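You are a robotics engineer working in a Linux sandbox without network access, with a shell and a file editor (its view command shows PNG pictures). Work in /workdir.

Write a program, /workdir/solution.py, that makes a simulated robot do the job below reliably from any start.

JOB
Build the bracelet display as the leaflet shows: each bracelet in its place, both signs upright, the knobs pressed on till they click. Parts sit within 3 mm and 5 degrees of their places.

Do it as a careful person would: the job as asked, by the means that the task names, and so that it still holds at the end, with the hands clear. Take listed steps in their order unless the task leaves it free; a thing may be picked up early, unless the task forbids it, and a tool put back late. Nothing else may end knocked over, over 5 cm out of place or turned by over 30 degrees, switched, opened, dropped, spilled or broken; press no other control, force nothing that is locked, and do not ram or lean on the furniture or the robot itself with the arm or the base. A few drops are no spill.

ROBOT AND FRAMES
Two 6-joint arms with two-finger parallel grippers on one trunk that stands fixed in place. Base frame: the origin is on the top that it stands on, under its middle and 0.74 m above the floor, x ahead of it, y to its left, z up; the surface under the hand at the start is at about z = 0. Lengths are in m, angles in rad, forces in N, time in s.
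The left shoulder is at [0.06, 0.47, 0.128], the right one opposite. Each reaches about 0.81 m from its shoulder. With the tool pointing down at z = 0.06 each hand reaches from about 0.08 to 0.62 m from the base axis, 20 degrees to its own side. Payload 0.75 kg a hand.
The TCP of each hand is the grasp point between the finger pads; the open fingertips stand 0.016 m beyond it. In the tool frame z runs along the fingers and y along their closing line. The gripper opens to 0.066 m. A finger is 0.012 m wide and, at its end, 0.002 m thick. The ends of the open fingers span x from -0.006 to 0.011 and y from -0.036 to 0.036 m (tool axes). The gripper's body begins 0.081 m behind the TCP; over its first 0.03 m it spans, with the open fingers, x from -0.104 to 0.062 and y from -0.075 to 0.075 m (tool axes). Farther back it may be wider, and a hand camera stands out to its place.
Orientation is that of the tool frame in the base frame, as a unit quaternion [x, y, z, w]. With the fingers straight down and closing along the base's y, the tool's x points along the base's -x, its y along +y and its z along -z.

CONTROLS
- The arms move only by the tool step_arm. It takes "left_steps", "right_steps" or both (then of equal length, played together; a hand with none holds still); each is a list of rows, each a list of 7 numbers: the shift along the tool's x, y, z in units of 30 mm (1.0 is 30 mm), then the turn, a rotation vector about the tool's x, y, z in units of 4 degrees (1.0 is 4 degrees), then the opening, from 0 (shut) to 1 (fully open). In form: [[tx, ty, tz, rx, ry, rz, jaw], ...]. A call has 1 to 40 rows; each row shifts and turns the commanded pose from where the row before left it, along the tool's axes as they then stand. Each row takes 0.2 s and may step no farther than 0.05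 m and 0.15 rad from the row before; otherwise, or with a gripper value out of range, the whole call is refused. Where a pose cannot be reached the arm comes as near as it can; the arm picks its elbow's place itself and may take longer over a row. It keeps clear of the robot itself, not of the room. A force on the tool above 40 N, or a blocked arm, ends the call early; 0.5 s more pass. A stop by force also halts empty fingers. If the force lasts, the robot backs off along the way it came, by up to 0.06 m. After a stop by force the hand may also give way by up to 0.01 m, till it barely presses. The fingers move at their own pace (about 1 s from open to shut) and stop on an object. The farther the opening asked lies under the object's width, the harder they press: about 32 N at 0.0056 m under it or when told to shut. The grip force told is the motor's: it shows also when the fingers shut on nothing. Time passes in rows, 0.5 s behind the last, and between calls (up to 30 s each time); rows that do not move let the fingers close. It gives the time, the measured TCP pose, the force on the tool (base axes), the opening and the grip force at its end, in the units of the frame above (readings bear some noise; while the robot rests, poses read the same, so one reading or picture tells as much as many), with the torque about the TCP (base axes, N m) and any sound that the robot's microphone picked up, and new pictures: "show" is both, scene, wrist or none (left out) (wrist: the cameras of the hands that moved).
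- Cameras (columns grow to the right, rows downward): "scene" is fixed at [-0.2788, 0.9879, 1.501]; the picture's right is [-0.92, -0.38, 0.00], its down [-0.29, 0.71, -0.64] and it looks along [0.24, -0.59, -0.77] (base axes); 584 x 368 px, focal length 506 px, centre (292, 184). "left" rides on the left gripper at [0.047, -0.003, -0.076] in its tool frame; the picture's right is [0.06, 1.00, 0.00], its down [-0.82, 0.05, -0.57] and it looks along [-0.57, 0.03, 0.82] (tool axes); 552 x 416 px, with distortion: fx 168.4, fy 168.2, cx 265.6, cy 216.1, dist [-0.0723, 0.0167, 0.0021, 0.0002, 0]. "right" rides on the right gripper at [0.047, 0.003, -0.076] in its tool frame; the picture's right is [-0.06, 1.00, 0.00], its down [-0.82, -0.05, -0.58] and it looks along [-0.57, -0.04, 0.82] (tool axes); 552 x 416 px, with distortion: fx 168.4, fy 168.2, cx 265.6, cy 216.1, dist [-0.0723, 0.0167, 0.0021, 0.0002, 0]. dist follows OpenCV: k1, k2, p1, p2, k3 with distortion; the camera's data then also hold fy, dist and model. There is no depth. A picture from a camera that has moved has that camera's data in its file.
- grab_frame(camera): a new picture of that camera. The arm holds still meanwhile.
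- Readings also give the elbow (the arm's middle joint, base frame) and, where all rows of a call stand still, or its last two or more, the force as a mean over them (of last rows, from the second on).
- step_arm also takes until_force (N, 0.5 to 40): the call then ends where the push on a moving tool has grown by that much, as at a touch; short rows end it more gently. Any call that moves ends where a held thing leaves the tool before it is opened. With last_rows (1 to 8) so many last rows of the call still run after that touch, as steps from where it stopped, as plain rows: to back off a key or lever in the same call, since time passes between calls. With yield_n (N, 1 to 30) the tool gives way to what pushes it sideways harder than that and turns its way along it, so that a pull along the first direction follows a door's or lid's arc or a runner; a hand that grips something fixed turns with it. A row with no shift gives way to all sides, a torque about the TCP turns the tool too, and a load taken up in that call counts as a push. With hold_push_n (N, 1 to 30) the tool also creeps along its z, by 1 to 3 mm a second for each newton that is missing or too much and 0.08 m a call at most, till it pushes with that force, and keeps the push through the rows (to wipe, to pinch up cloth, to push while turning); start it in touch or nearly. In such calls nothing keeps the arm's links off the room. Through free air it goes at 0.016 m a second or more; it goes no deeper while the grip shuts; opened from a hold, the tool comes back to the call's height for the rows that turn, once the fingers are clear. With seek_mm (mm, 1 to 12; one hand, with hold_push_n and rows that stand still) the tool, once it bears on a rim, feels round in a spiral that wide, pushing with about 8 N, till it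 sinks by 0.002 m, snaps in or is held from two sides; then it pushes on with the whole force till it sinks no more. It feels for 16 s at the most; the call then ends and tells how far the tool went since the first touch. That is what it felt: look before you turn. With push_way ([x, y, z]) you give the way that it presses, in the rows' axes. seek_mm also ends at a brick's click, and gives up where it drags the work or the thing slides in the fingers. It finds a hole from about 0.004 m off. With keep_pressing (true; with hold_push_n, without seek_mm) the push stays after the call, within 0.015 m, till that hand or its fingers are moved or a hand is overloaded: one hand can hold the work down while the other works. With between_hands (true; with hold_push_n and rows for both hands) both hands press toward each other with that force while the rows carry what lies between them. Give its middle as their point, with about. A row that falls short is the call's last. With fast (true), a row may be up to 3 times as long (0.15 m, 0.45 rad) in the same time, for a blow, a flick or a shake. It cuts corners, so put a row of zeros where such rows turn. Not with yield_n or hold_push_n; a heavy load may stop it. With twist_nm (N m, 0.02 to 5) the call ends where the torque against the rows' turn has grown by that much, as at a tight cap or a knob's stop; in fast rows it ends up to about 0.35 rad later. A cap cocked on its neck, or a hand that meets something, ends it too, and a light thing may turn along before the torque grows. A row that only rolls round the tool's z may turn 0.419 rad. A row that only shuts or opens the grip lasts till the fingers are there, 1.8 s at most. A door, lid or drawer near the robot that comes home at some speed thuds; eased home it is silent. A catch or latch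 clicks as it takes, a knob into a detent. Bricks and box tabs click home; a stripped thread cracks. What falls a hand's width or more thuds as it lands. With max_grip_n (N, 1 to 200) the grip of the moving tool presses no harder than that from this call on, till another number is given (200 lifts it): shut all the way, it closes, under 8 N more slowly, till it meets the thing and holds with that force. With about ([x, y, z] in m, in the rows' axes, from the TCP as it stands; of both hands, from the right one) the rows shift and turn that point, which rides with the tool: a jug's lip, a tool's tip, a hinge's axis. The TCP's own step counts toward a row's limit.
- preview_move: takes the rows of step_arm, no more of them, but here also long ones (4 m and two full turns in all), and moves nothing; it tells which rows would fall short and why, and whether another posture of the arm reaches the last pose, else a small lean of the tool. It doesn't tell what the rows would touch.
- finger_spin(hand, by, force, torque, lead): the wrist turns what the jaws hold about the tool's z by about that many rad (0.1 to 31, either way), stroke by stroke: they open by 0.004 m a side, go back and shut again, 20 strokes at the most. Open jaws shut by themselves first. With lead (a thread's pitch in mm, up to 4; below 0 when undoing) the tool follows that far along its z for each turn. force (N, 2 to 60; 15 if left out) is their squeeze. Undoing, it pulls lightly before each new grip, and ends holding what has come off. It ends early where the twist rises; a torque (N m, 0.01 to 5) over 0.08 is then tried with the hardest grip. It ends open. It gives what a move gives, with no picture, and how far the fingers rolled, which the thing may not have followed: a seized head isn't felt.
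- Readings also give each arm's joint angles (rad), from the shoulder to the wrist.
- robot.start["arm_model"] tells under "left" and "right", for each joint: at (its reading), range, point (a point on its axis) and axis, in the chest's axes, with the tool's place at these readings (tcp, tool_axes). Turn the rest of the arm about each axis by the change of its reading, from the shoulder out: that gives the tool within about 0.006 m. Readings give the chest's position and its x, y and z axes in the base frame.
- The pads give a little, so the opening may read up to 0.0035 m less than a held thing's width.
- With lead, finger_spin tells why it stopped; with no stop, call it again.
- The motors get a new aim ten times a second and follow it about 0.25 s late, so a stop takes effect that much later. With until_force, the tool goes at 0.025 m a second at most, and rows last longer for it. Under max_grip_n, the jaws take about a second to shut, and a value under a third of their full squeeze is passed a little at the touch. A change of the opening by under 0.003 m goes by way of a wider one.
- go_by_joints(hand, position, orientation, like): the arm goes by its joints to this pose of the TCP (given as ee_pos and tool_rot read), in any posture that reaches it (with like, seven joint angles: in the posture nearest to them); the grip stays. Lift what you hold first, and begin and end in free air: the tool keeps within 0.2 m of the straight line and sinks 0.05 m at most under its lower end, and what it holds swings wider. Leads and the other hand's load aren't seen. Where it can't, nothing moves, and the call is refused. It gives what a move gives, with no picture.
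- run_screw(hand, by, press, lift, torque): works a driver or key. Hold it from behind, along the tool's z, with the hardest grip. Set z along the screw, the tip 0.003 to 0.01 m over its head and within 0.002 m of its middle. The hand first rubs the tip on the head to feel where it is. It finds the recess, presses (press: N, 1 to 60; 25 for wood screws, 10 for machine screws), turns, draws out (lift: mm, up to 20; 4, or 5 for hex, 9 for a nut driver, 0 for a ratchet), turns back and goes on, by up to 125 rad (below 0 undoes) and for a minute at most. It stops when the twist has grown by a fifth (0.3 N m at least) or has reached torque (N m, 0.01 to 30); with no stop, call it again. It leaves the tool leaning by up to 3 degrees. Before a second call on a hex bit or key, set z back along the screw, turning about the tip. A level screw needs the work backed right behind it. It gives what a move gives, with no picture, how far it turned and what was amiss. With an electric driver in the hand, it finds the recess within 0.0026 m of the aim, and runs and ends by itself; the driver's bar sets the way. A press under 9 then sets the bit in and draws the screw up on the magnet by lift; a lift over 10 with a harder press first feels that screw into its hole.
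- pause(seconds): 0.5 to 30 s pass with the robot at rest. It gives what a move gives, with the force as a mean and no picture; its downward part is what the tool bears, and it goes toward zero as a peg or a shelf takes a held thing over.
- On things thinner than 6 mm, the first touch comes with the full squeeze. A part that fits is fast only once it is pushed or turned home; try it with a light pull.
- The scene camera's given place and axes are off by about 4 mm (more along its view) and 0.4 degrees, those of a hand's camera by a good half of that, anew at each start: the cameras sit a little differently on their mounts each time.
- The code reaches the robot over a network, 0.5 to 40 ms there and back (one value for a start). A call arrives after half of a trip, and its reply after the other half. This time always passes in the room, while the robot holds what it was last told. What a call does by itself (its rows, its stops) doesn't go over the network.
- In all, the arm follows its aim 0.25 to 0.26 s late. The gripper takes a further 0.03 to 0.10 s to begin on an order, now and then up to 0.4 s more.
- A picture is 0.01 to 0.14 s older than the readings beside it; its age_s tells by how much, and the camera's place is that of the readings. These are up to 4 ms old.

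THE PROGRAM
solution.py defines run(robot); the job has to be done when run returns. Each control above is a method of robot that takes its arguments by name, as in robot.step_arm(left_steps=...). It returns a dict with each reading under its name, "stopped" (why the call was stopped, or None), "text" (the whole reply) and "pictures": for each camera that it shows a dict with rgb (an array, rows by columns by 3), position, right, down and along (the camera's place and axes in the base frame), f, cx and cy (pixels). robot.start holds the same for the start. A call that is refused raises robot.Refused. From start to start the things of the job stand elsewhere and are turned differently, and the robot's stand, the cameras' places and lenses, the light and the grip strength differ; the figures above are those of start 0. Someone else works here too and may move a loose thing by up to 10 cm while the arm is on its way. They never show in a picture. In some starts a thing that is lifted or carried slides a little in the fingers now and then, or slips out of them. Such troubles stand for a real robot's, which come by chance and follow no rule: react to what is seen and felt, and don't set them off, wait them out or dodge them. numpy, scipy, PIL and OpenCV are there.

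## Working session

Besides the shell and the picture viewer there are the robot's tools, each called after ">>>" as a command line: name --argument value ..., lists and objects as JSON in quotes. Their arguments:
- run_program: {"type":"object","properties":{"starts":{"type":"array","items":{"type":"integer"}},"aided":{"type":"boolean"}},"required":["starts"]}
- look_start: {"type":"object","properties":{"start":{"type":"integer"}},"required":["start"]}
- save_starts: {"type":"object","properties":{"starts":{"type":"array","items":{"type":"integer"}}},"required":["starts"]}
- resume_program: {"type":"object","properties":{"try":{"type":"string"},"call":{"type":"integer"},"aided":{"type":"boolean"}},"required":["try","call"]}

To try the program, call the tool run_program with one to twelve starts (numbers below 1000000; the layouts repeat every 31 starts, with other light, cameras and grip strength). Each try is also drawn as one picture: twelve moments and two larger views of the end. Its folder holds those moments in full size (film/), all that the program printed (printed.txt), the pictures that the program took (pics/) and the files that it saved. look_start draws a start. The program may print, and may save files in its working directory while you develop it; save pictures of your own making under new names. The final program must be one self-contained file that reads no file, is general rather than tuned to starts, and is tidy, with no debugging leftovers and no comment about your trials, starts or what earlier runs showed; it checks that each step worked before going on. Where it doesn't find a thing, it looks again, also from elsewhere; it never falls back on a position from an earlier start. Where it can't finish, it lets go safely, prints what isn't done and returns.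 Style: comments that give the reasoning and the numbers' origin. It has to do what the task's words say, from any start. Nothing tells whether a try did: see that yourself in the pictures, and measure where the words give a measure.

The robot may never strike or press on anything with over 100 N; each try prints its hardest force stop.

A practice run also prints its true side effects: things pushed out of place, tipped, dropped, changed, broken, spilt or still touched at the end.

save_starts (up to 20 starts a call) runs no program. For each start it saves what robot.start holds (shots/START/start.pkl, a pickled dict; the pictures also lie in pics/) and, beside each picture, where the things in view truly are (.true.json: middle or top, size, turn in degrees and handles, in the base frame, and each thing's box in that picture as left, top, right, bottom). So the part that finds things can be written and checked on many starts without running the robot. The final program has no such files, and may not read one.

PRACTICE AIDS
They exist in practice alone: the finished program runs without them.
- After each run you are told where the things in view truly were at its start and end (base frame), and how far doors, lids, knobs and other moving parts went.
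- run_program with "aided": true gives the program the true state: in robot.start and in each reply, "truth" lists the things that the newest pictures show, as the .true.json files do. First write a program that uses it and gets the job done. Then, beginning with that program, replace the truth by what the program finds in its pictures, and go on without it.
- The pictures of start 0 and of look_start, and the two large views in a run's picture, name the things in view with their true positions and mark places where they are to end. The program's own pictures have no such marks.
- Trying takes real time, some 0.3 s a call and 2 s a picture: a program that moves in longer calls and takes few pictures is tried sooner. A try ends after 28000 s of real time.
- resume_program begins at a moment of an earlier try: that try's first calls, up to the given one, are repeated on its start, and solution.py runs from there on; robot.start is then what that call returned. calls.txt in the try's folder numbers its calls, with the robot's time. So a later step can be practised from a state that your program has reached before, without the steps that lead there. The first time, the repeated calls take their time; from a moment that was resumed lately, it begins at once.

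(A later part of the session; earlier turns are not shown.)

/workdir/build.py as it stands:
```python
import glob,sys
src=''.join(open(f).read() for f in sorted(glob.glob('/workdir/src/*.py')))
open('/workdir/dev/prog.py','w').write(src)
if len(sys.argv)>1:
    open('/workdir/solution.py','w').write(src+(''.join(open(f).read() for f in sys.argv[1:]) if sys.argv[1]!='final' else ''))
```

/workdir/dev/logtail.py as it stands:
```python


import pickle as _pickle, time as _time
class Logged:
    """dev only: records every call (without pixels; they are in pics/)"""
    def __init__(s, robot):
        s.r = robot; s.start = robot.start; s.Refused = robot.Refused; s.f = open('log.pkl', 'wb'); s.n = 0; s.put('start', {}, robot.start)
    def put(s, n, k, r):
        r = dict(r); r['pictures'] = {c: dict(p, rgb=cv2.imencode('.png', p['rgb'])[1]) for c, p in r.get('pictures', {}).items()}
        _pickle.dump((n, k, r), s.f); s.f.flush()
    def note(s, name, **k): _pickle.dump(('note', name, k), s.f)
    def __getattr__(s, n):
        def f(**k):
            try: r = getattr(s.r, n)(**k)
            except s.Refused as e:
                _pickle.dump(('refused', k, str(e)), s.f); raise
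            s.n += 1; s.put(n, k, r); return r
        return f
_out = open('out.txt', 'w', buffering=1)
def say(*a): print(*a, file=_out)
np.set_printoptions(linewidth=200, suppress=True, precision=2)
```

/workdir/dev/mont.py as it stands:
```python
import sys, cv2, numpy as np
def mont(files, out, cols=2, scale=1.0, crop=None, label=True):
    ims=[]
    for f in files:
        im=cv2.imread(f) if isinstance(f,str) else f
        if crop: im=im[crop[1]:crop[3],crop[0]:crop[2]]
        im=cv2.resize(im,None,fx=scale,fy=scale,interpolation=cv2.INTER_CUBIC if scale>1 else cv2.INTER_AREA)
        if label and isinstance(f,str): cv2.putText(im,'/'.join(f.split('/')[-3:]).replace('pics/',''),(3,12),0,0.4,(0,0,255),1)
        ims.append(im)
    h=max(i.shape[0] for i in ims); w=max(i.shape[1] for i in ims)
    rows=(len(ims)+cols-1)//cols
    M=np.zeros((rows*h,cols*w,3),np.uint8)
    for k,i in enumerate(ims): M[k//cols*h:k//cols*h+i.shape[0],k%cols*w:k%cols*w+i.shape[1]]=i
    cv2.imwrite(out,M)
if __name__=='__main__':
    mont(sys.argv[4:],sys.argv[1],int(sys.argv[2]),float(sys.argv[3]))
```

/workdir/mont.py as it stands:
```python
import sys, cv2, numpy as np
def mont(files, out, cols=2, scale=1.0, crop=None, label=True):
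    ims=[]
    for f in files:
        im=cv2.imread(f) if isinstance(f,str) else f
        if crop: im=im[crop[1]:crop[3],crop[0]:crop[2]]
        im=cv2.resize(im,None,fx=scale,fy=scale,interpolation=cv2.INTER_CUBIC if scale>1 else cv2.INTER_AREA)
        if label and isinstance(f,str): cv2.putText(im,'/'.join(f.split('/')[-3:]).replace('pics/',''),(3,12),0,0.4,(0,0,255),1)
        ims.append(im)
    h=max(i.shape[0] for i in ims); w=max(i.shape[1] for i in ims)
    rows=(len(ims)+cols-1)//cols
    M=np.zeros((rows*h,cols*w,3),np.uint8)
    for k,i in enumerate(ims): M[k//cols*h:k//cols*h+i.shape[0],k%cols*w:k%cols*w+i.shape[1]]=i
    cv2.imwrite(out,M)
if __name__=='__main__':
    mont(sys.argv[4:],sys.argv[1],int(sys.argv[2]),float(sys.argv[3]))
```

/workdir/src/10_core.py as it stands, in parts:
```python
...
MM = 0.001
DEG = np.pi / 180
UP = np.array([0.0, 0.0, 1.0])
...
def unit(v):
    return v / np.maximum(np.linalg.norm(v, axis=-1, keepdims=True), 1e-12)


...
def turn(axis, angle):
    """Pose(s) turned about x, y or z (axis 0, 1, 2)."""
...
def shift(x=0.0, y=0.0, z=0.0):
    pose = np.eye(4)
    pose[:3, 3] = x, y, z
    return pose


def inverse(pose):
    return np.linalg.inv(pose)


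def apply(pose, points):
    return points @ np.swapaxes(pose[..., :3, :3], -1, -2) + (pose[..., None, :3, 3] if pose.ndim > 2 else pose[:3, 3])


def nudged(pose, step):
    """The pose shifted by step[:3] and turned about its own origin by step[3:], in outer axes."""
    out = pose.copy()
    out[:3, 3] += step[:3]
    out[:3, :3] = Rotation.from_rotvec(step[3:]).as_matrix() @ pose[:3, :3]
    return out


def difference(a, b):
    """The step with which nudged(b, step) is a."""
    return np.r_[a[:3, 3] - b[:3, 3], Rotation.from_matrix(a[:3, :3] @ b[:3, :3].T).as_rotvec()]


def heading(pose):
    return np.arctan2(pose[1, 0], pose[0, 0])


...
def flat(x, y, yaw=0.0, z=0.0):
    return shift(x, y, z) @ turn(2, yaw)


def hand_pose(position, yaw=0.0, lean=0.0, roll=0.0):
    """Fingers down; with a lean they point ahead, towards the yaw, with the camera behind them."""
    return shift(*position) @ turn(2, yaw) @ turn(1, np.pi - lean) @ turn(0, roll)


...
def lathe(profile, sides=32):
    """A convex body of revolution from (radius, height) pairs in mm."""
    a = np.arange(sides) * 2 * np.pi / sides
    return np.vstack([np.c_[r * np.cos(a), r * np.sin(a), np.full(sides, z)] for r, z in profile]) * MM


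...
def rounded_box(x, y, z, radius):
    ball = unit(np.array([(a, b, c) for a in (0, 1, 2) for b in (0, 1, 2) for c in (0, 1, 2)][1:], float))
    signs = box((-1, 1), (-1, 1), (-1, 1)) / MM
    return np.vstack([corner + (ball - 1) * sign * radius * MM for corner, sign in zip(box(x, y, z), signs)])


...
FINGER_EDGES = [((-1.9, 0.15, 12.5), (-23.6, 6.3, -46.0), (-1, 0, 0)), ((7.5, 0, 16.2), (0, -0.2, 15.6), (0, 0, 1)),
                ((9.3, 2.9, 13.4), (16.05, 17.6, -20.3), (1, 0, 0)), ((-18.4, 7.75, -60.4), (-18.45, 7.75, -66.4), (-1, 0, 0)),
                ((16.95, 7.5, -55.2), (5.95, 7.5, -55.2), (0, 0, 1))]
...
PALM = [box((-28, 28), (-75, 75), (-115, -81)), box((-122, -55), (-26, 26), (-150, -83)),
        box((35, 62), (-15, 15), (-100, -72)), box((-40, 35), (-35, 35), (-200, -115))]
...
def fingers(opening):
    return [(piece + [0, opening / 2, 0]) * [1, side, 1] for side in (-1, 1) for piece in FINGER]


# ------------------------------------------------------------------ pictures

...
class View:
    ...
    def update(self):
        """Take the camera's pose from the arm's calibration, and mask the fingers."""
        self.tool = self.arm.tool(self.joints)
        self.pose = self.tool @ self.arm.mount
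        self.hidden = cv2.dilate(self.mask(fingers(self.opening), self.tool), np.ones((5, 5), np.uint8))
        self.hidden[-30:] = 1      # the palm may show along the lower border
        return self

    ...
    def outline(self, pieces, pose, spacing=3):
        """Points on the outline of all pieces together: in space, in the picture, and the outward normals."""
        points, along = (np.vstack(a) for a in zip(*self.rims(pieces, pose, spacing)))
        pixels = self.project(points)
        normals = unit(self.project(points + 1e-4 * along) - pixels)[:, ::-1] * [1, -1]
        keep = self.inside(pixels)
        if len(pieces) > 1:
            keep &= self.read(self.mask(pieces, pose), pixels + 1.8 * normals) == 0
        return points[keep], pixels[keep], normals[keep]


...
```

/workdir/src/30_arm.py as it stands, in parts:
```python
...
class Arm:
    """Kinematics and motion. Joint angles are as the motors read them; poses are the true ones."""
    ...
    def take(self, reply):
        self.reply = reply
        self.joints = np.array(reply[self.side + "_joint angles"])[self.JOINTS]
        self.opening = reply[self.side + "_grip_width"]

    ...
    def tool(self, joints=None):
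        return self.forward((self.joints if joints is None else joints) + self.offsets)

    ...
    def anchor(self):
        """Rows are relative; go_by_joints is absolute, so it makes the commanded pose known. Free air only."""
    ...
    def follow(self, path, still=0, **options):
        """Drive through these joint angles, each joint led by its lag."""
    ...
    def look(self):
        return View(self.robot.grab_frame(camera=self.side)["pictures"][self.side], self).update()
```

```bash
cd /workdir && python3 - <<'E'
s=open('src/10_core.py').read()
i=s.index('# ------------------------------------------------------------------ pictures')
open('src/10_core.py','w').write(s[:i].rstrip()+'\n')
E
cat > src/20_pictures.py <<'E'


# ------------------------------------------------------------------ pictures

WORK_AREA = np.array([[-0.08, -0.60], [0.68, 0.40]])      # the part of the table that the hands can reach


def grid(low, high, cell):
    """Points (rows: y, columns: x) that cover a rectangle of the table."""
    x, y = np.meshgrid(np.arange(low[0], high[0], cell), np.arange(low[1], high[1], cell))
    return np.stack([x, y, 0 * x], -1)


def sample(image, pixels, way=cv2.INTER_LINEAR):
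    pixels = pixels.astype(np.float32)
    return cv2.remap(image, pixels[..., 0], pixels[..., 1], way, borderMode=cv2.BORDER_REPLICATE)


class Paint:
    """Ranges of brightness, redness and yellowness (see View.colour); several ranges are alternatives."""

    SOFTNESS = np.float32([0.2, 0.05, 0.06])

    def __init__(self, *ranges):
        self.ranges = np.float32(ranges)

    def match(self, colour):
        best = 0
        for low, high in self.ranges.transpose(0, 2, 1):
            beyond = (colour - np.clip(colour, low, high)) / self.SOFTNESS
            best = np.maximum(best, np.exp(-0.5 * (beyond ** 2).sum(-1)))
        return best


class View:
    """A hand camera's picture, with its lens and its camera's pose (x right, y down, z along the view)."""

    def __init__(self, picture, arm):
        self.rgb = np.asarray(picture["rgb"])
        self.focal = np.array([picture["f"], picture["fy"]])
        self.centre = np.array([picture["cx"], picture["cy"]])
        self.dist = np.array(picture["dist"], float)
        self.arm, self.joints, self.opening = arm, arm.joints.copy(), arm.opening
        self.update()
        # Most of the work area is bare table: its colour, out of the shadows, tells exposure and colour cast.
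        pixels = self.project(grid(*WORK_AREA, 0.015).reshape(-1, 3))
        seen = self.read(self.rgb, pixels[self.shows(pixels)]).astype(np.float32)
        seen = seen[np.argsort(seen.sum(1))][len(seen) // 2:len(seen) * 9 // 10]
        self.white = np.median(seen, axis=0) if len(seen) else np.float32([200, 200, 200])

    def update(self):
        """Take the camera's pose from the arm's calibration, and mask the fingers."""
        self.tool = self.arm.tool(self.joints)
        self.pose = self.tool @ self.arm.mount
        self.hidden = cv2.dilate(self.mask(fingers(self.opening), self.tool), np.ones((5, 5), np.uint8))
        self.hidden[-30:] = 1      # the palm may show along the lower border

    def colour(self, rgb):
        """Brightness, redness and yellowness: logarithms of the ratios to the table, whose colour is thus (0, 0, 0)."""
        logs = np.log(np.maximum(rgb, 0) / self.white + np.float32(0.05)) - np.float32(0.05)
        return logs @ np.float32([[1 / 3, 1, 0.5], [1 / 3, -1, 0.5], [1 / 3, 0, -1]])

    def project(self, points):
        p = (points - self.pose[:3, 3]) @ self.pose[:3, :3]
        # Points far outside the picture, or behind the camera, are held at three focal lengths.
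        z = np.maximum(p[..., 2], np.hypot(p[..., 0], p[..., 1]) / 3 + 1e-9)
        x, y = p[..., 0] / z, p[..., 1] / z
        r2 = x * x + y * y
        k1, k2, p1, p2, k3 = self.dist
        a = 1 + r2 * (k1 + r2 * (k2 + r2 * k3))
        return np.stack([x * a + 2 * p1 * x * y + p2 * (r2 + 2 * x * x),
                         y * a + 2 * p2 * x * y + p1 * (r2 + 2 * y * y)], -1) * self.focal + self.centre

    def read(self, image, pixels):
        height, width = self.rgb.shape[:2]
        at = np.clip(np.rint(pixels).astype(int), 0, [width - 1, height - 1])
        return image[at[..., 1], at[..., 0]]

    def shows(self, pixels, hidden=None):
        height, width = self.rgb.shape[:2]
        inside = ((pixels >= 3) & (pixels <= [width - 4, height - 4])).all(-1)
        return inside & (self.read(self.hidden if hidden is None else hidden, pixels) == 0)

    def rims(self, pieces, pose, spacing=None):
        """For each piece, points round its silhouette (its corners, or so many pixels apart) and the rim's direction there."""
        eye = apply(inverse(pose), self.pose[:3, 3])
        for piece in pieces:
            rays = piece - eye
            ahead = unit(unit(rays).mean(0))
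            a = unit(np.cross(ahead, [0.27, 0.53, 0.8]))
            plane = (rays @ np.c_[a, np.cross(ahead, a)] / np.maximum(rays @ ahead, 1e-4)[:, None]).astype(np.float32)
            corners = cv2.convexHull(plane, returnPoints=False)[:, 0]
            if cv2.contourArea(plane[corners], oriented=True) < 0:
                corners = corners[::-1]
            corners = np.r_[corners, corners[0]]
            arc = np.r_[0, np.cumsum(np.linalg.norm(np.diff(unit(rays[corners]), axis=0), axis=1) + 1e-9)]
            if spacing is None:
                at = np.sort(np.r_[arc[:-1], np.arange(0, arc[-1], 0.08)])
            else:
                at = np.linspace(0, arc[-1], max(8, int(arc[-1] * self.focal[0] / spacing)), endpoint=False)
            edge = np.clip(np.searchsorted(arc, at, side="right") - 1, 0, len(arc) - 2)
            along = np.diff(piece[corners], axis=0)[edge]
            points = piece[corners[edge]] + along * ((at - arc[edge]) / np.diff(arc)[edge])[:, None]
            yield apply(pose, points), unit(along) @ pose[:3, :3].T

    def mask(self, pieces, pose):
        mask = np.zeros(self.rgb.shape[:2], np.uint8)
        for points, _ in self.rims(pieces, pose):
            if ((points - self.pose[:3, 3]) @ self.pose[:3, 2]).max() > 0:
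                cv2.fillPoly(mask, [np.rint(self.project(points) * 8).astype(np.int32)], 1, shift=3)
        return mask

    def normals(self, points, along):
        pixels = self.project(points)
        return pixels, unit(self.project(points + 1e-4 * along) - pixels)[:, ::-1] * [1, -1]

    def outline(self, pieces, pose, hidden, spacing=3):
        """Points on the outline of all pieces together: in space, in the picture, and the outward normals."""
        points, along = (np.vstack(a) for a in zip(*self.rims(pieces, pose, spacing)))
        pixels, normals = self.normals(points, along)
        keep = self.shows(pixels, hidden)
        if len(pieces) > 1:
            keep &= self.read(self.mask(pieces, pose), pixels + 1.8 * normals) == 0
        return points[keep], pixels[keep], normals[keep]

    def edges(self, pixels, normals, reach, paint):
        """Along each normal, the best edge within the reach (pixels) with the paint on its inner side; and how good it is, 0 to 1."""
        steps = np.arange(-reach - 2.5, reach + 2.6, 0.5)
        values = sample(self.rgb.astype(np.float32), pixels[:, None] + steps[:, None] * normals[:, None], cv2.INTER_CUBIC)
        slope = np.linalg.norm(values[:, 6:-2] - values[:, 2:-6], axis=2)      # over 2 pixels: about the blur's width
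        peak = (slope[:, 1:-1] >= slope[:, 2:]) & (slope[:, 1:-1] > slope[:, :-2])
        match = paint.match(self.colour(values))
        contrast = slope[:, 1:-1] / (values[:, 5:-5].mean(2) + 0.2 * self.white.mean())
        merit = peak * contrast / (contrast + 0.15) * (0.15 + 0.85 * match[:, 1:-9]) * (1 - 0.75 * match[:, 9:-1])
        steps = steps[5:-5]
        best = np.argmax(merit * (1 - 0.4 * np.abs(steps) / reach), axis=1)
        rows = np.arange(len(pixels))
        before, at, after = (slope[rows, best + k] for k in range(3))
        offset = steps[best] + np.clip(0.25 * (before - after) / np.minimum(before - 2 * at + after, -1e-6), -0.5, 0.5)
        return pixels + offset[:, None] * normals, merit[rows, best]


class Fit:
    """Moves a shape until its outline lies on the edges in the pictures.

    faces: (pieces, paint) pairs. spread: how far it may shift along and turn about the axes of frame (standard deviations).
    reach: how far off it may be at first, in pixels. others: (pieces, pose) pairs that may hide it.
    """

    def __init__(self, faces, pose, views, spread, reach, frame=None, others=()):
        self.faces, self.views, self.first = faces, views, pose
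        self.frame = shift(*pose[:3, 3]) if frame is None else frame
        self.hidden = []
        for view in views:
            hidden = sum((view.mask(*other) for other in others), np.zeros_like(view.hidden))
            self.hidden.append(view.hidden | cv2.dilate(hidden, np.ones((5, 5), np.uint8)))
        self.step, self.prior = np.zeros(6), np.diag(np.array(spread, float) ** -2)
        self.pose, self.information, self.shown, self.support = pose, self.prior, 0, 0.0
        while reach > 3:
            self.improve(int(reach))
            reach *= 0.6
        self.improve(3)
        self.improve(2)

    def at(self, step):
        return self.frame @ nudged(np.eye(4), step) @ inverse(self.frame) @ self.first

    def improve(self, reach):
        rows = []
        around = [self.at(self.step + 1e-5 * e) @ inverse(self.pose) for e in np.eye(6)]
        for view, hidden in zip(self.views, self.hidden):
            for pieces, paint in self.faces:
                points, pixels, normals = view.outline(pieces, self.pose, hidden)
                if len(points):
                    found, merit = view.edges(pixels, normals, reach, paint)
                    slopes = ((view.project(apply(np.array(around), points)) - pixels) * normals).sum(-1).T / 1e-5
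                    rows.append(np.c_[slopes, ((found - pixels) * normals).sum(1), merit * view.shows(found, hidden)])
        if not rows:
            return
        rows = np.vstack(rows)
        slopes, gaps, trust = rows[:, :6], rows[:, 6], np.clip(rows[:, 7] / 0.4, 0, 1) ** 2
        change = np.zeros(6)
        for scale in np.geomspace(reach / 2, max(0.4, reach / 6), 8):      # far points count less and less
            weights = trust / (1 + ((gaps - slopes @ change) / scale) ** 2) / (1.2 * scale) ** 2
            self.information = slopes.T @ (weights[:, None] * slopes) + self.prior
            change = np.linalg.solve(self.information, slopes.T @ (weights * gaps) - self.prior @ self.step)
        self.step = self.step + change
        self.pose = self.at(self.step)
        self.shown = len(rows)
        self.support = np.mean((np.abs(gaps - slopes @ change) < 1) * np.sqrt(trust))      # the share of the outline that is borne out

    def doubt(self):
        """The standard deviations that are left, in the order of the spread."""
        return np.sqrt(np.diag(np.linalg.inv(self.information)))


def search(views, paint, stencils, yaws, low, high, count=3, cell=3 * MM):
    """The best places on the table for a pattern of paint, as (score, pose) pairs.

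    stencils: (height, inside, outside); the last two tell of x and y (mm) whether the paint should be there, or should not.
    """
    margin = 0.15 if len(yaws) > 1 else 0.06
    points = grid(np.subtract(low, margin), np.add(high, margin), cell)
    matches = [paint.match(view.colour(view.rgb)) for view in views]
    layers = []
    for height, _, _ in stencils:
        total, weight = np.zeros((2, *points.shape[:2]), np.float32)
        for view, match in zip(views, matches):
            pixels = view.project(points + height * MM * UP)
            nearness = view.shows(pixels) * np.linalg.norm(points - view.pose[:3, 3], axis=-1) ** -6
            total += sample(match, pixels) * nearness
            weight += nearness
        layers.append((total / (weight + 1e-6), np.float32(weight > 0)))
    half = int(margin / cell)
    around = grid([-half, -half], [half + 1, half + 1], 1) * cell / MM
    scores = np.zeros((len(yaws), *points.shape[:2]), np.float32)
    for score, yaw in zip(scores, yaws):
        x, y, _ = np.moveaxis(apply(turn(2, -yaw), around), -1, 0)
        for (_, inside, outside), (layer, seen) in zip(stencils, layers):
            for sign, kernel in ((1, np.float32(inside(x, y))), (-1, np.float32(outside(x, y)))):
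                if kernel.any():      # what is out of sight counts for nothing, but two thirds in sight are enough
                    shown = np.maximum(cv2.filter2D(seen, -1, kernel), 0.65 * kernel.sum())
                    score += sign * cv2.filter2D(layer, -1, kernel) / shown / len(stencils)
    best = np.where(((points[..., :2] >= low) & (points[..., :2] <= high)).all(-1), scores.max(0), -1)
    places = []
    for _ in range(count):
        at = np.unravel_index(best.argmax(), best.shape)
        places.append((float(best[at]), flat(*points[at][:2], yaws[scores[:, at[0], at[1]].argmax()])))
        best[np.linalg.norm(points - points[at], axis=-1) < 0.02] = -1
    return places
E
cat > src/25_parts.py <<'E'


# ------------------------------------------------------------------ the parts (mm; measured in pictures)

WALNUT = Paint([(-1.7, -0.6), (0.1, 0.45), (-0.08, 0.4)])
BEECH = Paint([(-0.9, -0.1), (0.12, 0.35), (0.25, 0.7)])
BLACK = Paint([(-3, -1.0), (-0.15, 0.1), (-0.3, 0.1)])

PEGS = [shift(14 * MM, side * 62 * MM, 20 * MM) for side in (1, -1)]      # left and right, as seen from the front
BASE_FACES = [([rounded_box((-60, 60), (-115, 115), (0, 20), 3.5)], WALNUT)] + [
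    ([apply(peg, lathe([(6, 0), (6, 22), (4.5, 24)], 16))], BEECH) for peg in PEGS]


def rectangle(length, width, band=0):
    """A stencil's area: a rectangle, or a band round it."""
    def area(x, y):
        beyond = np.maximum(np.abs(x) - length / 2, np.abs(y) - width / 2)
        return (beyond > 0) & (beyond < band) if band else beyond < 0
    return area


def annulus(inner, outer):
    return lambda x, y: (np.hypot(x, y) >= inner) & (np.hypot(x, y) < outer)


BASE_STENCILS = [(15, rectangle(112, 222), rectangle(130, 240, 20))]
E
cat > src/40_calibration.py <<'E'


# ------------------------------------------------------------------ calibration

class Calibration:
    """Finds each arm's joint offsets and its camera's mount.

    The fingers' outline ties the camera to the tool. The base, a plate of known size that lies flat on the table,
    is the target: seen from several postures, it has to come out at one place.
    """

    def __init__(self, arms):
        self.arms = arms
        self.mounts = {arm: np.zeros(6) for arm in arms}
        self.places = []         # x, y and yaw of the base; a new one whenever it has been moved
        self.sightings = []

    def see_fingers(self, view):
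        """Fit the mount to the straight edges of the fingers."""
        arm = view.arm
        points, along, outwards = [], [], []
        for side in (-1, 1):
            for a, b, out in FINGER_EDGES:
                count = int(np.linalg.norm(np.subtract(b, a)) / 5) + 4
                points.append((np.linspace(a, b, count) * MM + [0, view.opening / 2, 0]) * [1, side, 1])
                along += [unit(points[-1][-1] - points[-1][0])] * count
                outwards += [out] * count
        points, along, outwards = np.vstack(points), np.array(along), np.array(outwards)

        def seen(step, points):
            view.pose = nudged(arm.given_mount, step)
            return view.project(points)

        step, spread = self.mounts[arm], np.repeat([2 * MM, 0.2 * DEG], 3)      # the task's figures for the mount's error
        for reach in (16, 12, 8, 5, 3, 3):
            pixels = seen(step, points)
            normals = view.normals(points, along)[1]
            normals *= np.sign(((view.project(points + 1e-4 * outwards) - pixels) * normals).sum(1))[:, None]
            found, merit = view.edges(pixels, normals, reach, BLACK)
            scale = max(0.3, reach / 6)
            result = least_squares(lambda s: np.r_[((seen(s, points) - found) * normals).sum(1) * (merit > 0.25) / scale, s / spread / 2],
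                                   step, loss="cauchy", x_scale=spread)
            step = result.x
        good = np.mean((np.abs(result.fun[:-6]) < 2) & (merit > 0.25)) > 0.5
        if good:
            self.sightings.append((arm, None, step, np.linalg.inv(result.jac.T @ result.jac) * 4, None))
            self.solve()
        view.update()
        return good

    def see_base(self, view, fit):
        """Add the base's pose as this picture shows it."""
        noise = np.diag(np.repeat([0.4 * MM, 1.2e-3], 3) ** 2)      # what the encoders' counts leave open
        self.sightings.append((view.arm, view.joints, inverse(view.pose) @ fit.pose, np.linalg.inv(fit.information) + noise, len(self.places) - 1))
        self.solve()

    def base(self):
        return flat(*self.places[-1])

    def solve(self):
        spread = np.tile([0.035] * 6 + [2 * MM] * 3 + [0.2 * DEG] * 3, len(self.arms))      # 0.035 rad: the task's 2 to 6 degrees at the tool
        whiten = [np.linalg.inv(np.linalg.cholesky(sighting[3])) for sighting in self.sightings]

        def misfits(values):
            for arm, own in zip(self.arms, values[:len(spread)].reshape(-1, 12)):
                arm.offsets, self.mounts[arm], arm.mount = own[:6], own[6:], nudged(arm.given_mount, own[6:])
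            self.places = list(values[len(spread):].reshape(-1, 3))
            out = [values[:len(spread)] / spread]
            for (arm, joints, seen, _, place), matrix in zip(self.sightings, whiten):
                if joints is None:
                    misfit = matrix @ (self.mounts[arm] - seen)
                else:
                    misfit = matrix @ difference(arm.tool(joints) @ arm.mount @ seen, flat(*self.places[place]))
                out.append(misfit / (1 + misfit @ misfit / 16) ** 0.25)      # a wrong sighting pulls no harder than one of 4 sigma
            return np.concatenate(out)

        values = np.concatenate([np.r_[arm.offsets, self.mounts[arm]] for arm in self.arms] + self.places)
        misfits(least_squares(misfits, values, x_scale=0.01, max_nfev=15).x)
E
sed -i 's/return View(self.robot.grab_frame(camera=self.side)\["pictures"\]\[self.side\], self).update()/return View(self.robot.grab_frame(camera=self.side)["pictures"][self.side], self)/' src/30_arm.py
cat > dev/off.py <<'E'
import sys,pickle,json,glob,time; sys.path.insert(0,'/workdir/dev'); sys.path.insert(0,'/workdir')
from prog import *
from mont import mont
np.set_printoptions(linewidth=200,suppress=True,precision=2)
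class Fake:
    def __init__(s,start): s.start=start
def load(run):
    f=open(run+'/log.pkl','rb'); out=[]
    try:
        while True: out.append(pickle.load(f))
    except Exception: pass
    if isinstance(out[0],list): out=[e[:3] for e in out[0]]
    return out
def pic(p):
    return p if p['rgb'].ndim==3 else dict(p,rgb=cv2.imdecode(p['rgb'],1))
def draw(v,items,scale=2,crop=None):
    im=cv2.resize(v.rgb[...,::-1].copy(),None,fx=scale,fy=scale,interpolation=cv2.INTER_CUBIC); allp=[]
    for faces,pose in items:
        for pieces,paint in faces:
            P,px,n=v.outline(pieces,pose,v.hidden); allp.append(px)
            for p in px: cv2.circle(im,tuple(np.rint(((p+.5)*scale-.5)*16).astype(int)),12,(0,255,0),-1,cv2.LINE_AA,4)
    if crop:
        allp=np.vstack(allp); c=(allp.min(0)+allp.max(0))/2 if len(allp) else np.array([276,150])
        im=cv2.getRectSubPix(im,(int(crop[0]*scale),int(crop[1]*scale)),tuple(map(float,c*scale)))
    return im
E
cat > dev/t1.py <<'E'
from off import *
for run in sys.argv[1:]:
    log=load('runs/006_start'+run); rb=Fake(log[0][2]); arms={s:Arm(rb,s) for s in('right','left')}; C=Calibration(list(arms.values()))
    ims=[]; t0=time.time(); o=[]
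    for n,k,r in log:
        for side,p in r['pictures'].items():
            if side=='scene': continue
            A=arms[side]; A.take(r); v=View(pic(p),A)
            if n=='start':
                print('fingers',C.see_fingers(v),C.mounts[A]*1e3); continue
            nb=sum(s[0] is A and s[1] is not None for s in C.sightings)
            if nb<1:
                sc,pose=search([v],WALNUT,BASE_STENCILS,np.arange(0,180,6)*DEG,(.15,-.3),(.55,.15),1,4*MM)[0]
                fs=[Fit(BASE_FACES,pose@turn(2,a),[v],[.03]*3+[.1]*3,16) for a in(0,np.pi)]; f=max(fs,key=lambda f:f.support); print(sc,[f.support for f in fs])
                if not C.places: C.places.append(np.r_[f.pose[:2,3],heading(f.pose)])
            else: f=Fit(BASE_FACES,C.base(),[v],[.02]*3+[.06]*3,24 if nb<4 else 6)
            d=difference(f.pose,C.base())
            o.append('%s %.2f %d %s'%(side[0],f.support,f.shown,np.round(d*1e3,1)))
            if len(ims)<6: ims.append(draw(v,[(BASE_FACES,f.pose)],1))
            if f.support>.6 and nb<8: C.see_base(v,f)
    print('\n'.join(o) if len(sys.argv)==2 else o[-1]); print(C.places,[a.offsets*1e3 for a in arms.values()],time.time()-t0)
    mont(ims,'tmp/a.png',3)
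E
python3 build.py && python3 dev/t1.py 0
```

```text
fingers True [ 0.74 -0.96 -1.65  2.44 -1.69 -2.17]
fingers True [-0.05 -0.38 -0.63  0.71  0.64 -2.36]
0.9681944847106934 [np.float64(0.9654476224360141), np.float64(0.8310854590699538)]
0.9271622896194458 [np.float64(0.9261315652617702), np.float64(0.8493033470154775)]
r 0.97 88 [  0.    0.    1.6 -22.1 -47.8  -0.5]
r 0.97 102 [  0.9   1.7   2.8   5.5 -15.9   3. ]
r 0.98 147 [-1.2 -0.4 -1.3 -2.  -8.4 -0.3]
r 0.98 143 [-0.5  0.5  1.1 -2.2  0.3 -1. ]
r 0.94 133 [ 0.5 -0.4  1.1  1.4  0.6 -3. ]
r 0.97 150 [-0.2  0.3  0.  -2.4 -1.2  0.3]
r 0.99 145 [ 0.7  0.1  0.3 -4.7 -5.5 -3.1]
r 0.88 146 [ 0.9  0.4  1.4 -2.   6.3 -1.9]
r 0.99 137 [-0.3 -0.1  0.2 -2.7 -2.7  1.1]
r 0.97 147 [ 0.4 -1.1 -0.2 -2.8 -3.5  1.1]
r 0.98 159 [ 0.6 -0.4 -0.4 -3.4 -0.3  1. ]
r 0.91 134 [-0.6 -0.8  0.3 -1.4  0.1  0. ]
r 0.94 104 [  0.3   0.5   0.3  -2.5 -10.7  -1.7]
r 0.94 117 [ 1.4  0.4  0.9 -1.8 -4.2 -4.2]
r 0.99 126 [-0.2 -0.5 -0.4 -4.5  1.5 -1.4]
r 0.99 117 [-0.7  0.3  0.  -1.9 -8.5  0.8]
r 0.95 116 [-0.9 -0.1 -0.6 -1.9  6.2  1.2]
r 0.95 86 [ 0.9 -2.1  1.8 -8.4  2.3  0.5]
r 0.96 151 [ 0.3 -0.7 -0.3 -2.1  0.8  0. ]
r 0.94 162 [-0.8  0.   0.4 -1.   4.9 -0.6]
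r 0.85 121 [ 0.5 -0.1 -1.6 -3.5 -9.8 -1.8]
r 0.97 148 [-0.4 -0.4 -0.8 -2.2  3.1  0.7]
r 0.96 106 [ 0.6  0.2  1.   1.9 -5.3 -2.7]
r 0.97 160 [ 0.2 -0.6  0.8  1.6  3.   1.1]
l 0.93 108 [ 18.4 -13.3  -1.6   5.1 -59.4  -8.9]
l 0.92 130 [ 0.4  2.1 -3.4 14.2 16.8  2.2]
l 0.98 109 [ 1.4 -0.7 -2.2  6.7 -0.  -1.3]
l 0.99 136 [ 1.8 -1.  -0.4  0.6 -3.5 -1.6]
l 0.98 122 [-1.1  0.7 -2.2  6.  -8.2 -1.3]
l 0.99 142 [-1.1 -0.1  0.4  5.6 -8.9  2.7]
l 0.96 146 [-0.8 -0.5  0.2  2.5 -9.9  2.2]
l 1.00 102 [  0.6   0.2  -1.1  -3.  -19.7  -3.2]
l 0.98 125 [-0.1  0.5  0.8  3.3 -6.2 -0.2]
l 0.98 116 [ -0.7   0.   -0.8   0.7 -11.5  -4.4]
l 0.95 101 [-0.2 -2.   0.6  3.5  4.1  1. ]
l 0.95 140 [ 0.1  0.2 -1.1  6.8  2.5  0.6]
l 0.96 136 [  0.4   0.2   0.5   3.8 -10.7  -0.5]
l 0.98 85 [ 1.8 -0.8 -1.1  2.3 -8.1  1.9]
[array([ 0.36, -0.08,  0.  ])] [array([-23.47,   0.72,  -4.49,  52.85,  18.69, -17.74]), array([-18.21,  -4.75,  -1.63,  34.74,  25.02, -15.44])] 21.067626476287842
```

```bash
cd /workdir && cat > dev/t2.py <<'E'
from off import *
log=load('runs/006_start0'); rb=Fake(log[0][2]); arms={s:Arm(rb,s) for s in('right','left')}
arms['right'].offsets=np.array([-23.47,0.72,-4.49,52.85,18.69,-17.74])/1e3; arms['left'].offsets=np.array([-18.21,-4.75,-1.63,34.74,25.02,-15.44])/1e3
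arms['right'].mount=nudged(arms['right'].given_mount,np.array([0.74,-0.96,-1.65,2.44,-1.69,-2.17])/1e3)
ims=[]
POLE=[([lathe([(60,0),(60,20)])],None),([lathe([(45,20),(45,70)])],None),([lathe([(25,70),(25,300)])],None)]
for n,k,r in log:
    for side,p in r['pictures'].items():
        if side=='scene': continue
        A=arms[side]; A.take(r); v=View(pic(p),A)
        px=v.project(np.array([[0,0,0.03],[0,0,.1]]))
        if v.shows(px).all(): ims.append(draw(v,[(POLE,np.eye(4))],2,(270,220)))
print(len(ims)); mont(ims[:6],'tmp/a.png',3)
E
python3 dev/t2.py
```

```text
7
```

View /workdir/tmp/a.png

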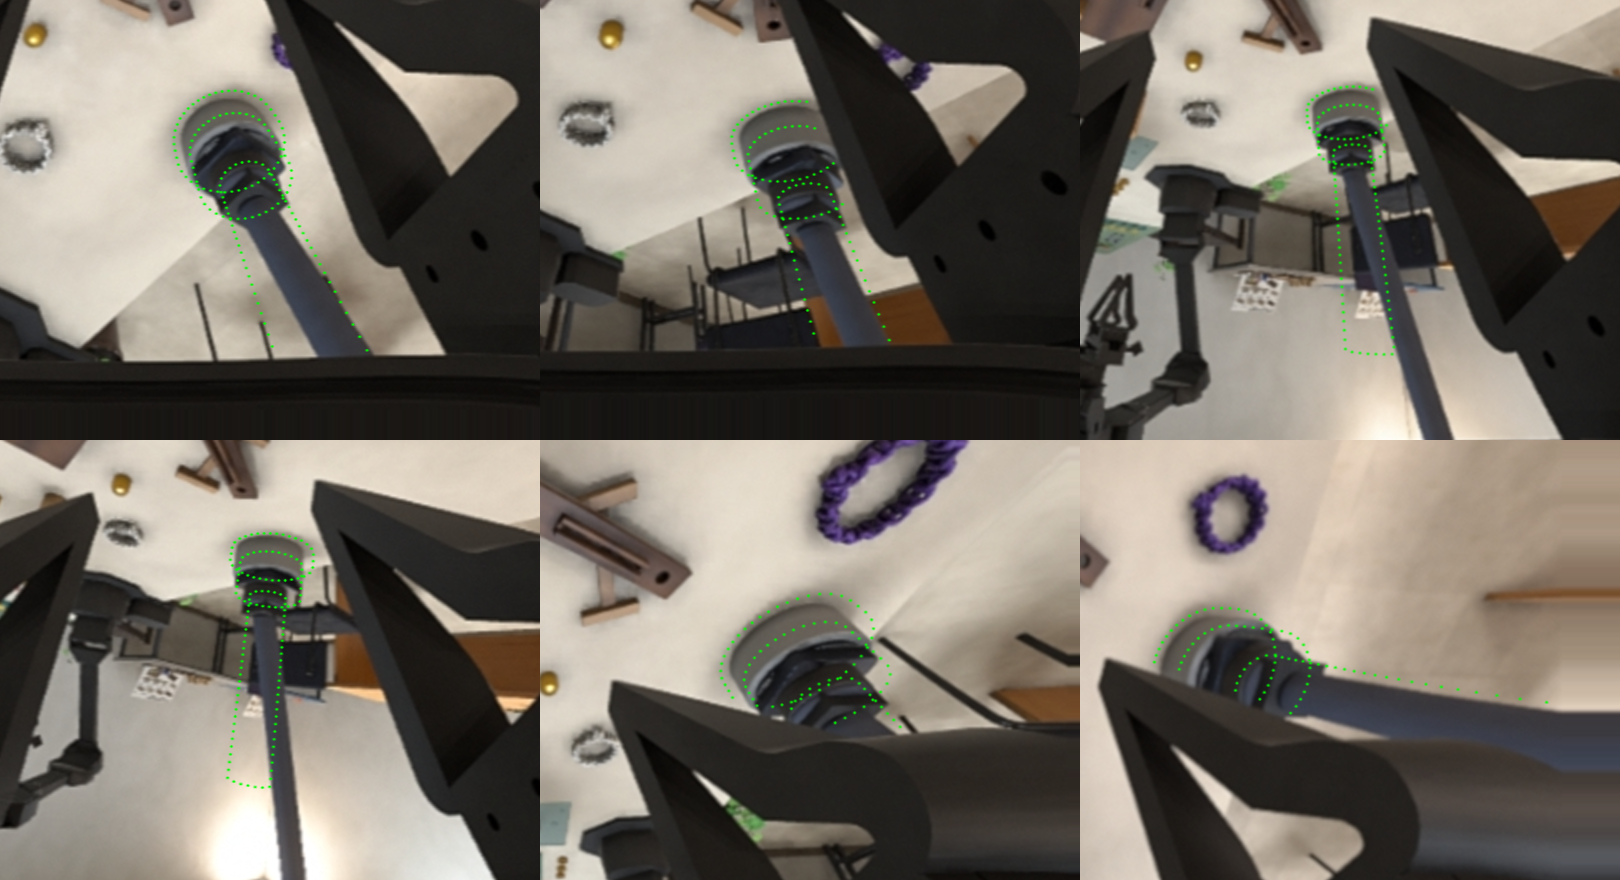

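```bash
cd /workdir
cat > dev/e2.py <<'E'
def vantage(point,az,lean,spin,d):
    return flat(point[0],point[1],az,point[2])@turn(1,np.pi-lean)@turn(2,spin)@shift(-.04,0,.076-d)
GP=np.vstack(fingers(.066)+PALM)
def okpose(A,T,zmin=.115):
    P=apply(T,GP)
    return A.solve(T)[1]>0 and P[:,2].min()>zmin and np.hypot(P[:,0],P[:,1]).min()>.07 and (P[:,0]-.25*P[:,2]).max()<.53
def run(robot):
    rb=Logged(robot); R=Arm(rb,'right'); L=Arm(rb,'left'); R.anchor(); L.anchor(); C=Calibration([R,L])
    truth={}
    def tr(r):
        t=r.get('truth',[]); t=t['things'] if isinstance(t,dict) else t
        for x in t: truth[(x['name'],round(x['centre'][0],2),round(x['centre'][1],2))]=x
    tr(robot.start)
    for A in (R,L): C.see_fingers(View(robot.start['pictures'][A.side],A))
    def go(A,T):
        g=A.solve(T)[0]; path=np.linspace(A.joints,g,12); z=min(apply(A.tool(q),GP)[:,2].min() for q in path)
        A.follow([g] if z>.11 else [(A.joints+g)/2+[0,-.25,0,0,0,0],g],still=1)
    def look(A,tag):
        r=rb.grab_frame(camera=A.side); tr(r); rb.note('view',tag=tag); return View(r['pictures'][A.side],A)
    def park(A): go(A,hand_pose([.24,np.sign(A.shoulder[1])*.45,.25]))
    park(L)
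    for A in (R,L):
        s=np.sign(A.shoulder[1]); ys=(-.3,-.27,-.33) if s<0 else (.17,.13,.2); nb=0
        def cal(v):
            nonlocal nb
            if nb<1:
                sc,pose=search([v],WALNUT,BASE_STENCILS,np.arange(0,180,6)*DEG,(.15,-.3),(.55,.15),1,4*MM)[0]
                fs=[Fit(BASE_FACES,pose@turn(2,a),[v],[.03]*3+[.1]*3,16) for a in(0,np.pi)]; f=max(fs,key=lambda f:f.support); say(sc,[f.support for f in fs])
                if not C.places: C.places.append(np.r_[f.pose[:2,3],heading(f.pose)])
            else: f=Fit(BASE_FACES,C.base(),[v],[.02]*3+[.06]*3,16 if nb<4 else 6)
            say(A.side,'%.2f %d'%(f.support,f.shown),difference(f.pose,C.base())*1e3)
            if f.support>.6: C.see_base(v,f); nb+=1
        for k,(x,y,lean) in enumerate(((.34,ys[1],0),(.17,ys[0],0),(.47,ys[2],12))):
            go(A,hand_pose([x,y,.24],0,lean*DEG)); v=look(A,'survey')
            if k==0: cal(v)
        b=np.r_[C.places[-1][:2],.02]; rad=np.arctan2(*(b-A.shoulder)[1::-1])
        for az,lean,spin in ((30,30,-70),(0,20,0),(-30,30,70),(0,10,140*s),(0,45,0)):
            for dl in (0,10,20,-10):
                T=next((T for d in(.22,.25,.28,.31) for T in [vantage(b,rad+az*DEG,(lean+dl)*DEG,spin*DEG,d)] if okpose(A,T)),None)
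                if T is not None: go(A,T); cal(look(A,'base')); break
            else: say('no vantage',az,lean,spin)
        ts=[t for t in truth.values() if (t['centre'][1]>0)==(s>0) and t['name'] not in('display base','bar rest','price sign') and abs(t['centre'][1])<(.29 if s>0 else .55)]
        for t in sorted(ts,key=lambda t:np.arctan2(*(t['centre']-A.shoulder)[1::-1])):
            b=np.array(t['centre']); rad=np.arctan2(*(b-A.shoulder)[1::-1]); two=t['name'] in('top bar','header sign') or 'roll' in t['name']
            for az,lean,spin in (((-25,35,0),(35,25,-40)) if two else ((0,25,0),)):
                T=next((T for d in(.17,.19,.21,.23,.26) for dl in (0,10,-10,-20) for T in [vantage(b,rad+az*DEG,(lean+dl)*DEG,spin*DEG,d)] if okpose(A,T,.11)),None)
                if T is None: say('no vantage',t['name']); continue
                go(A,T); look(A,t['name'])
        park(A)
    say(C.places,R.offsets,L.offsets)
E
python3 build.py dev/logtail.py dev/e2.py
```

```text
(no output)
```

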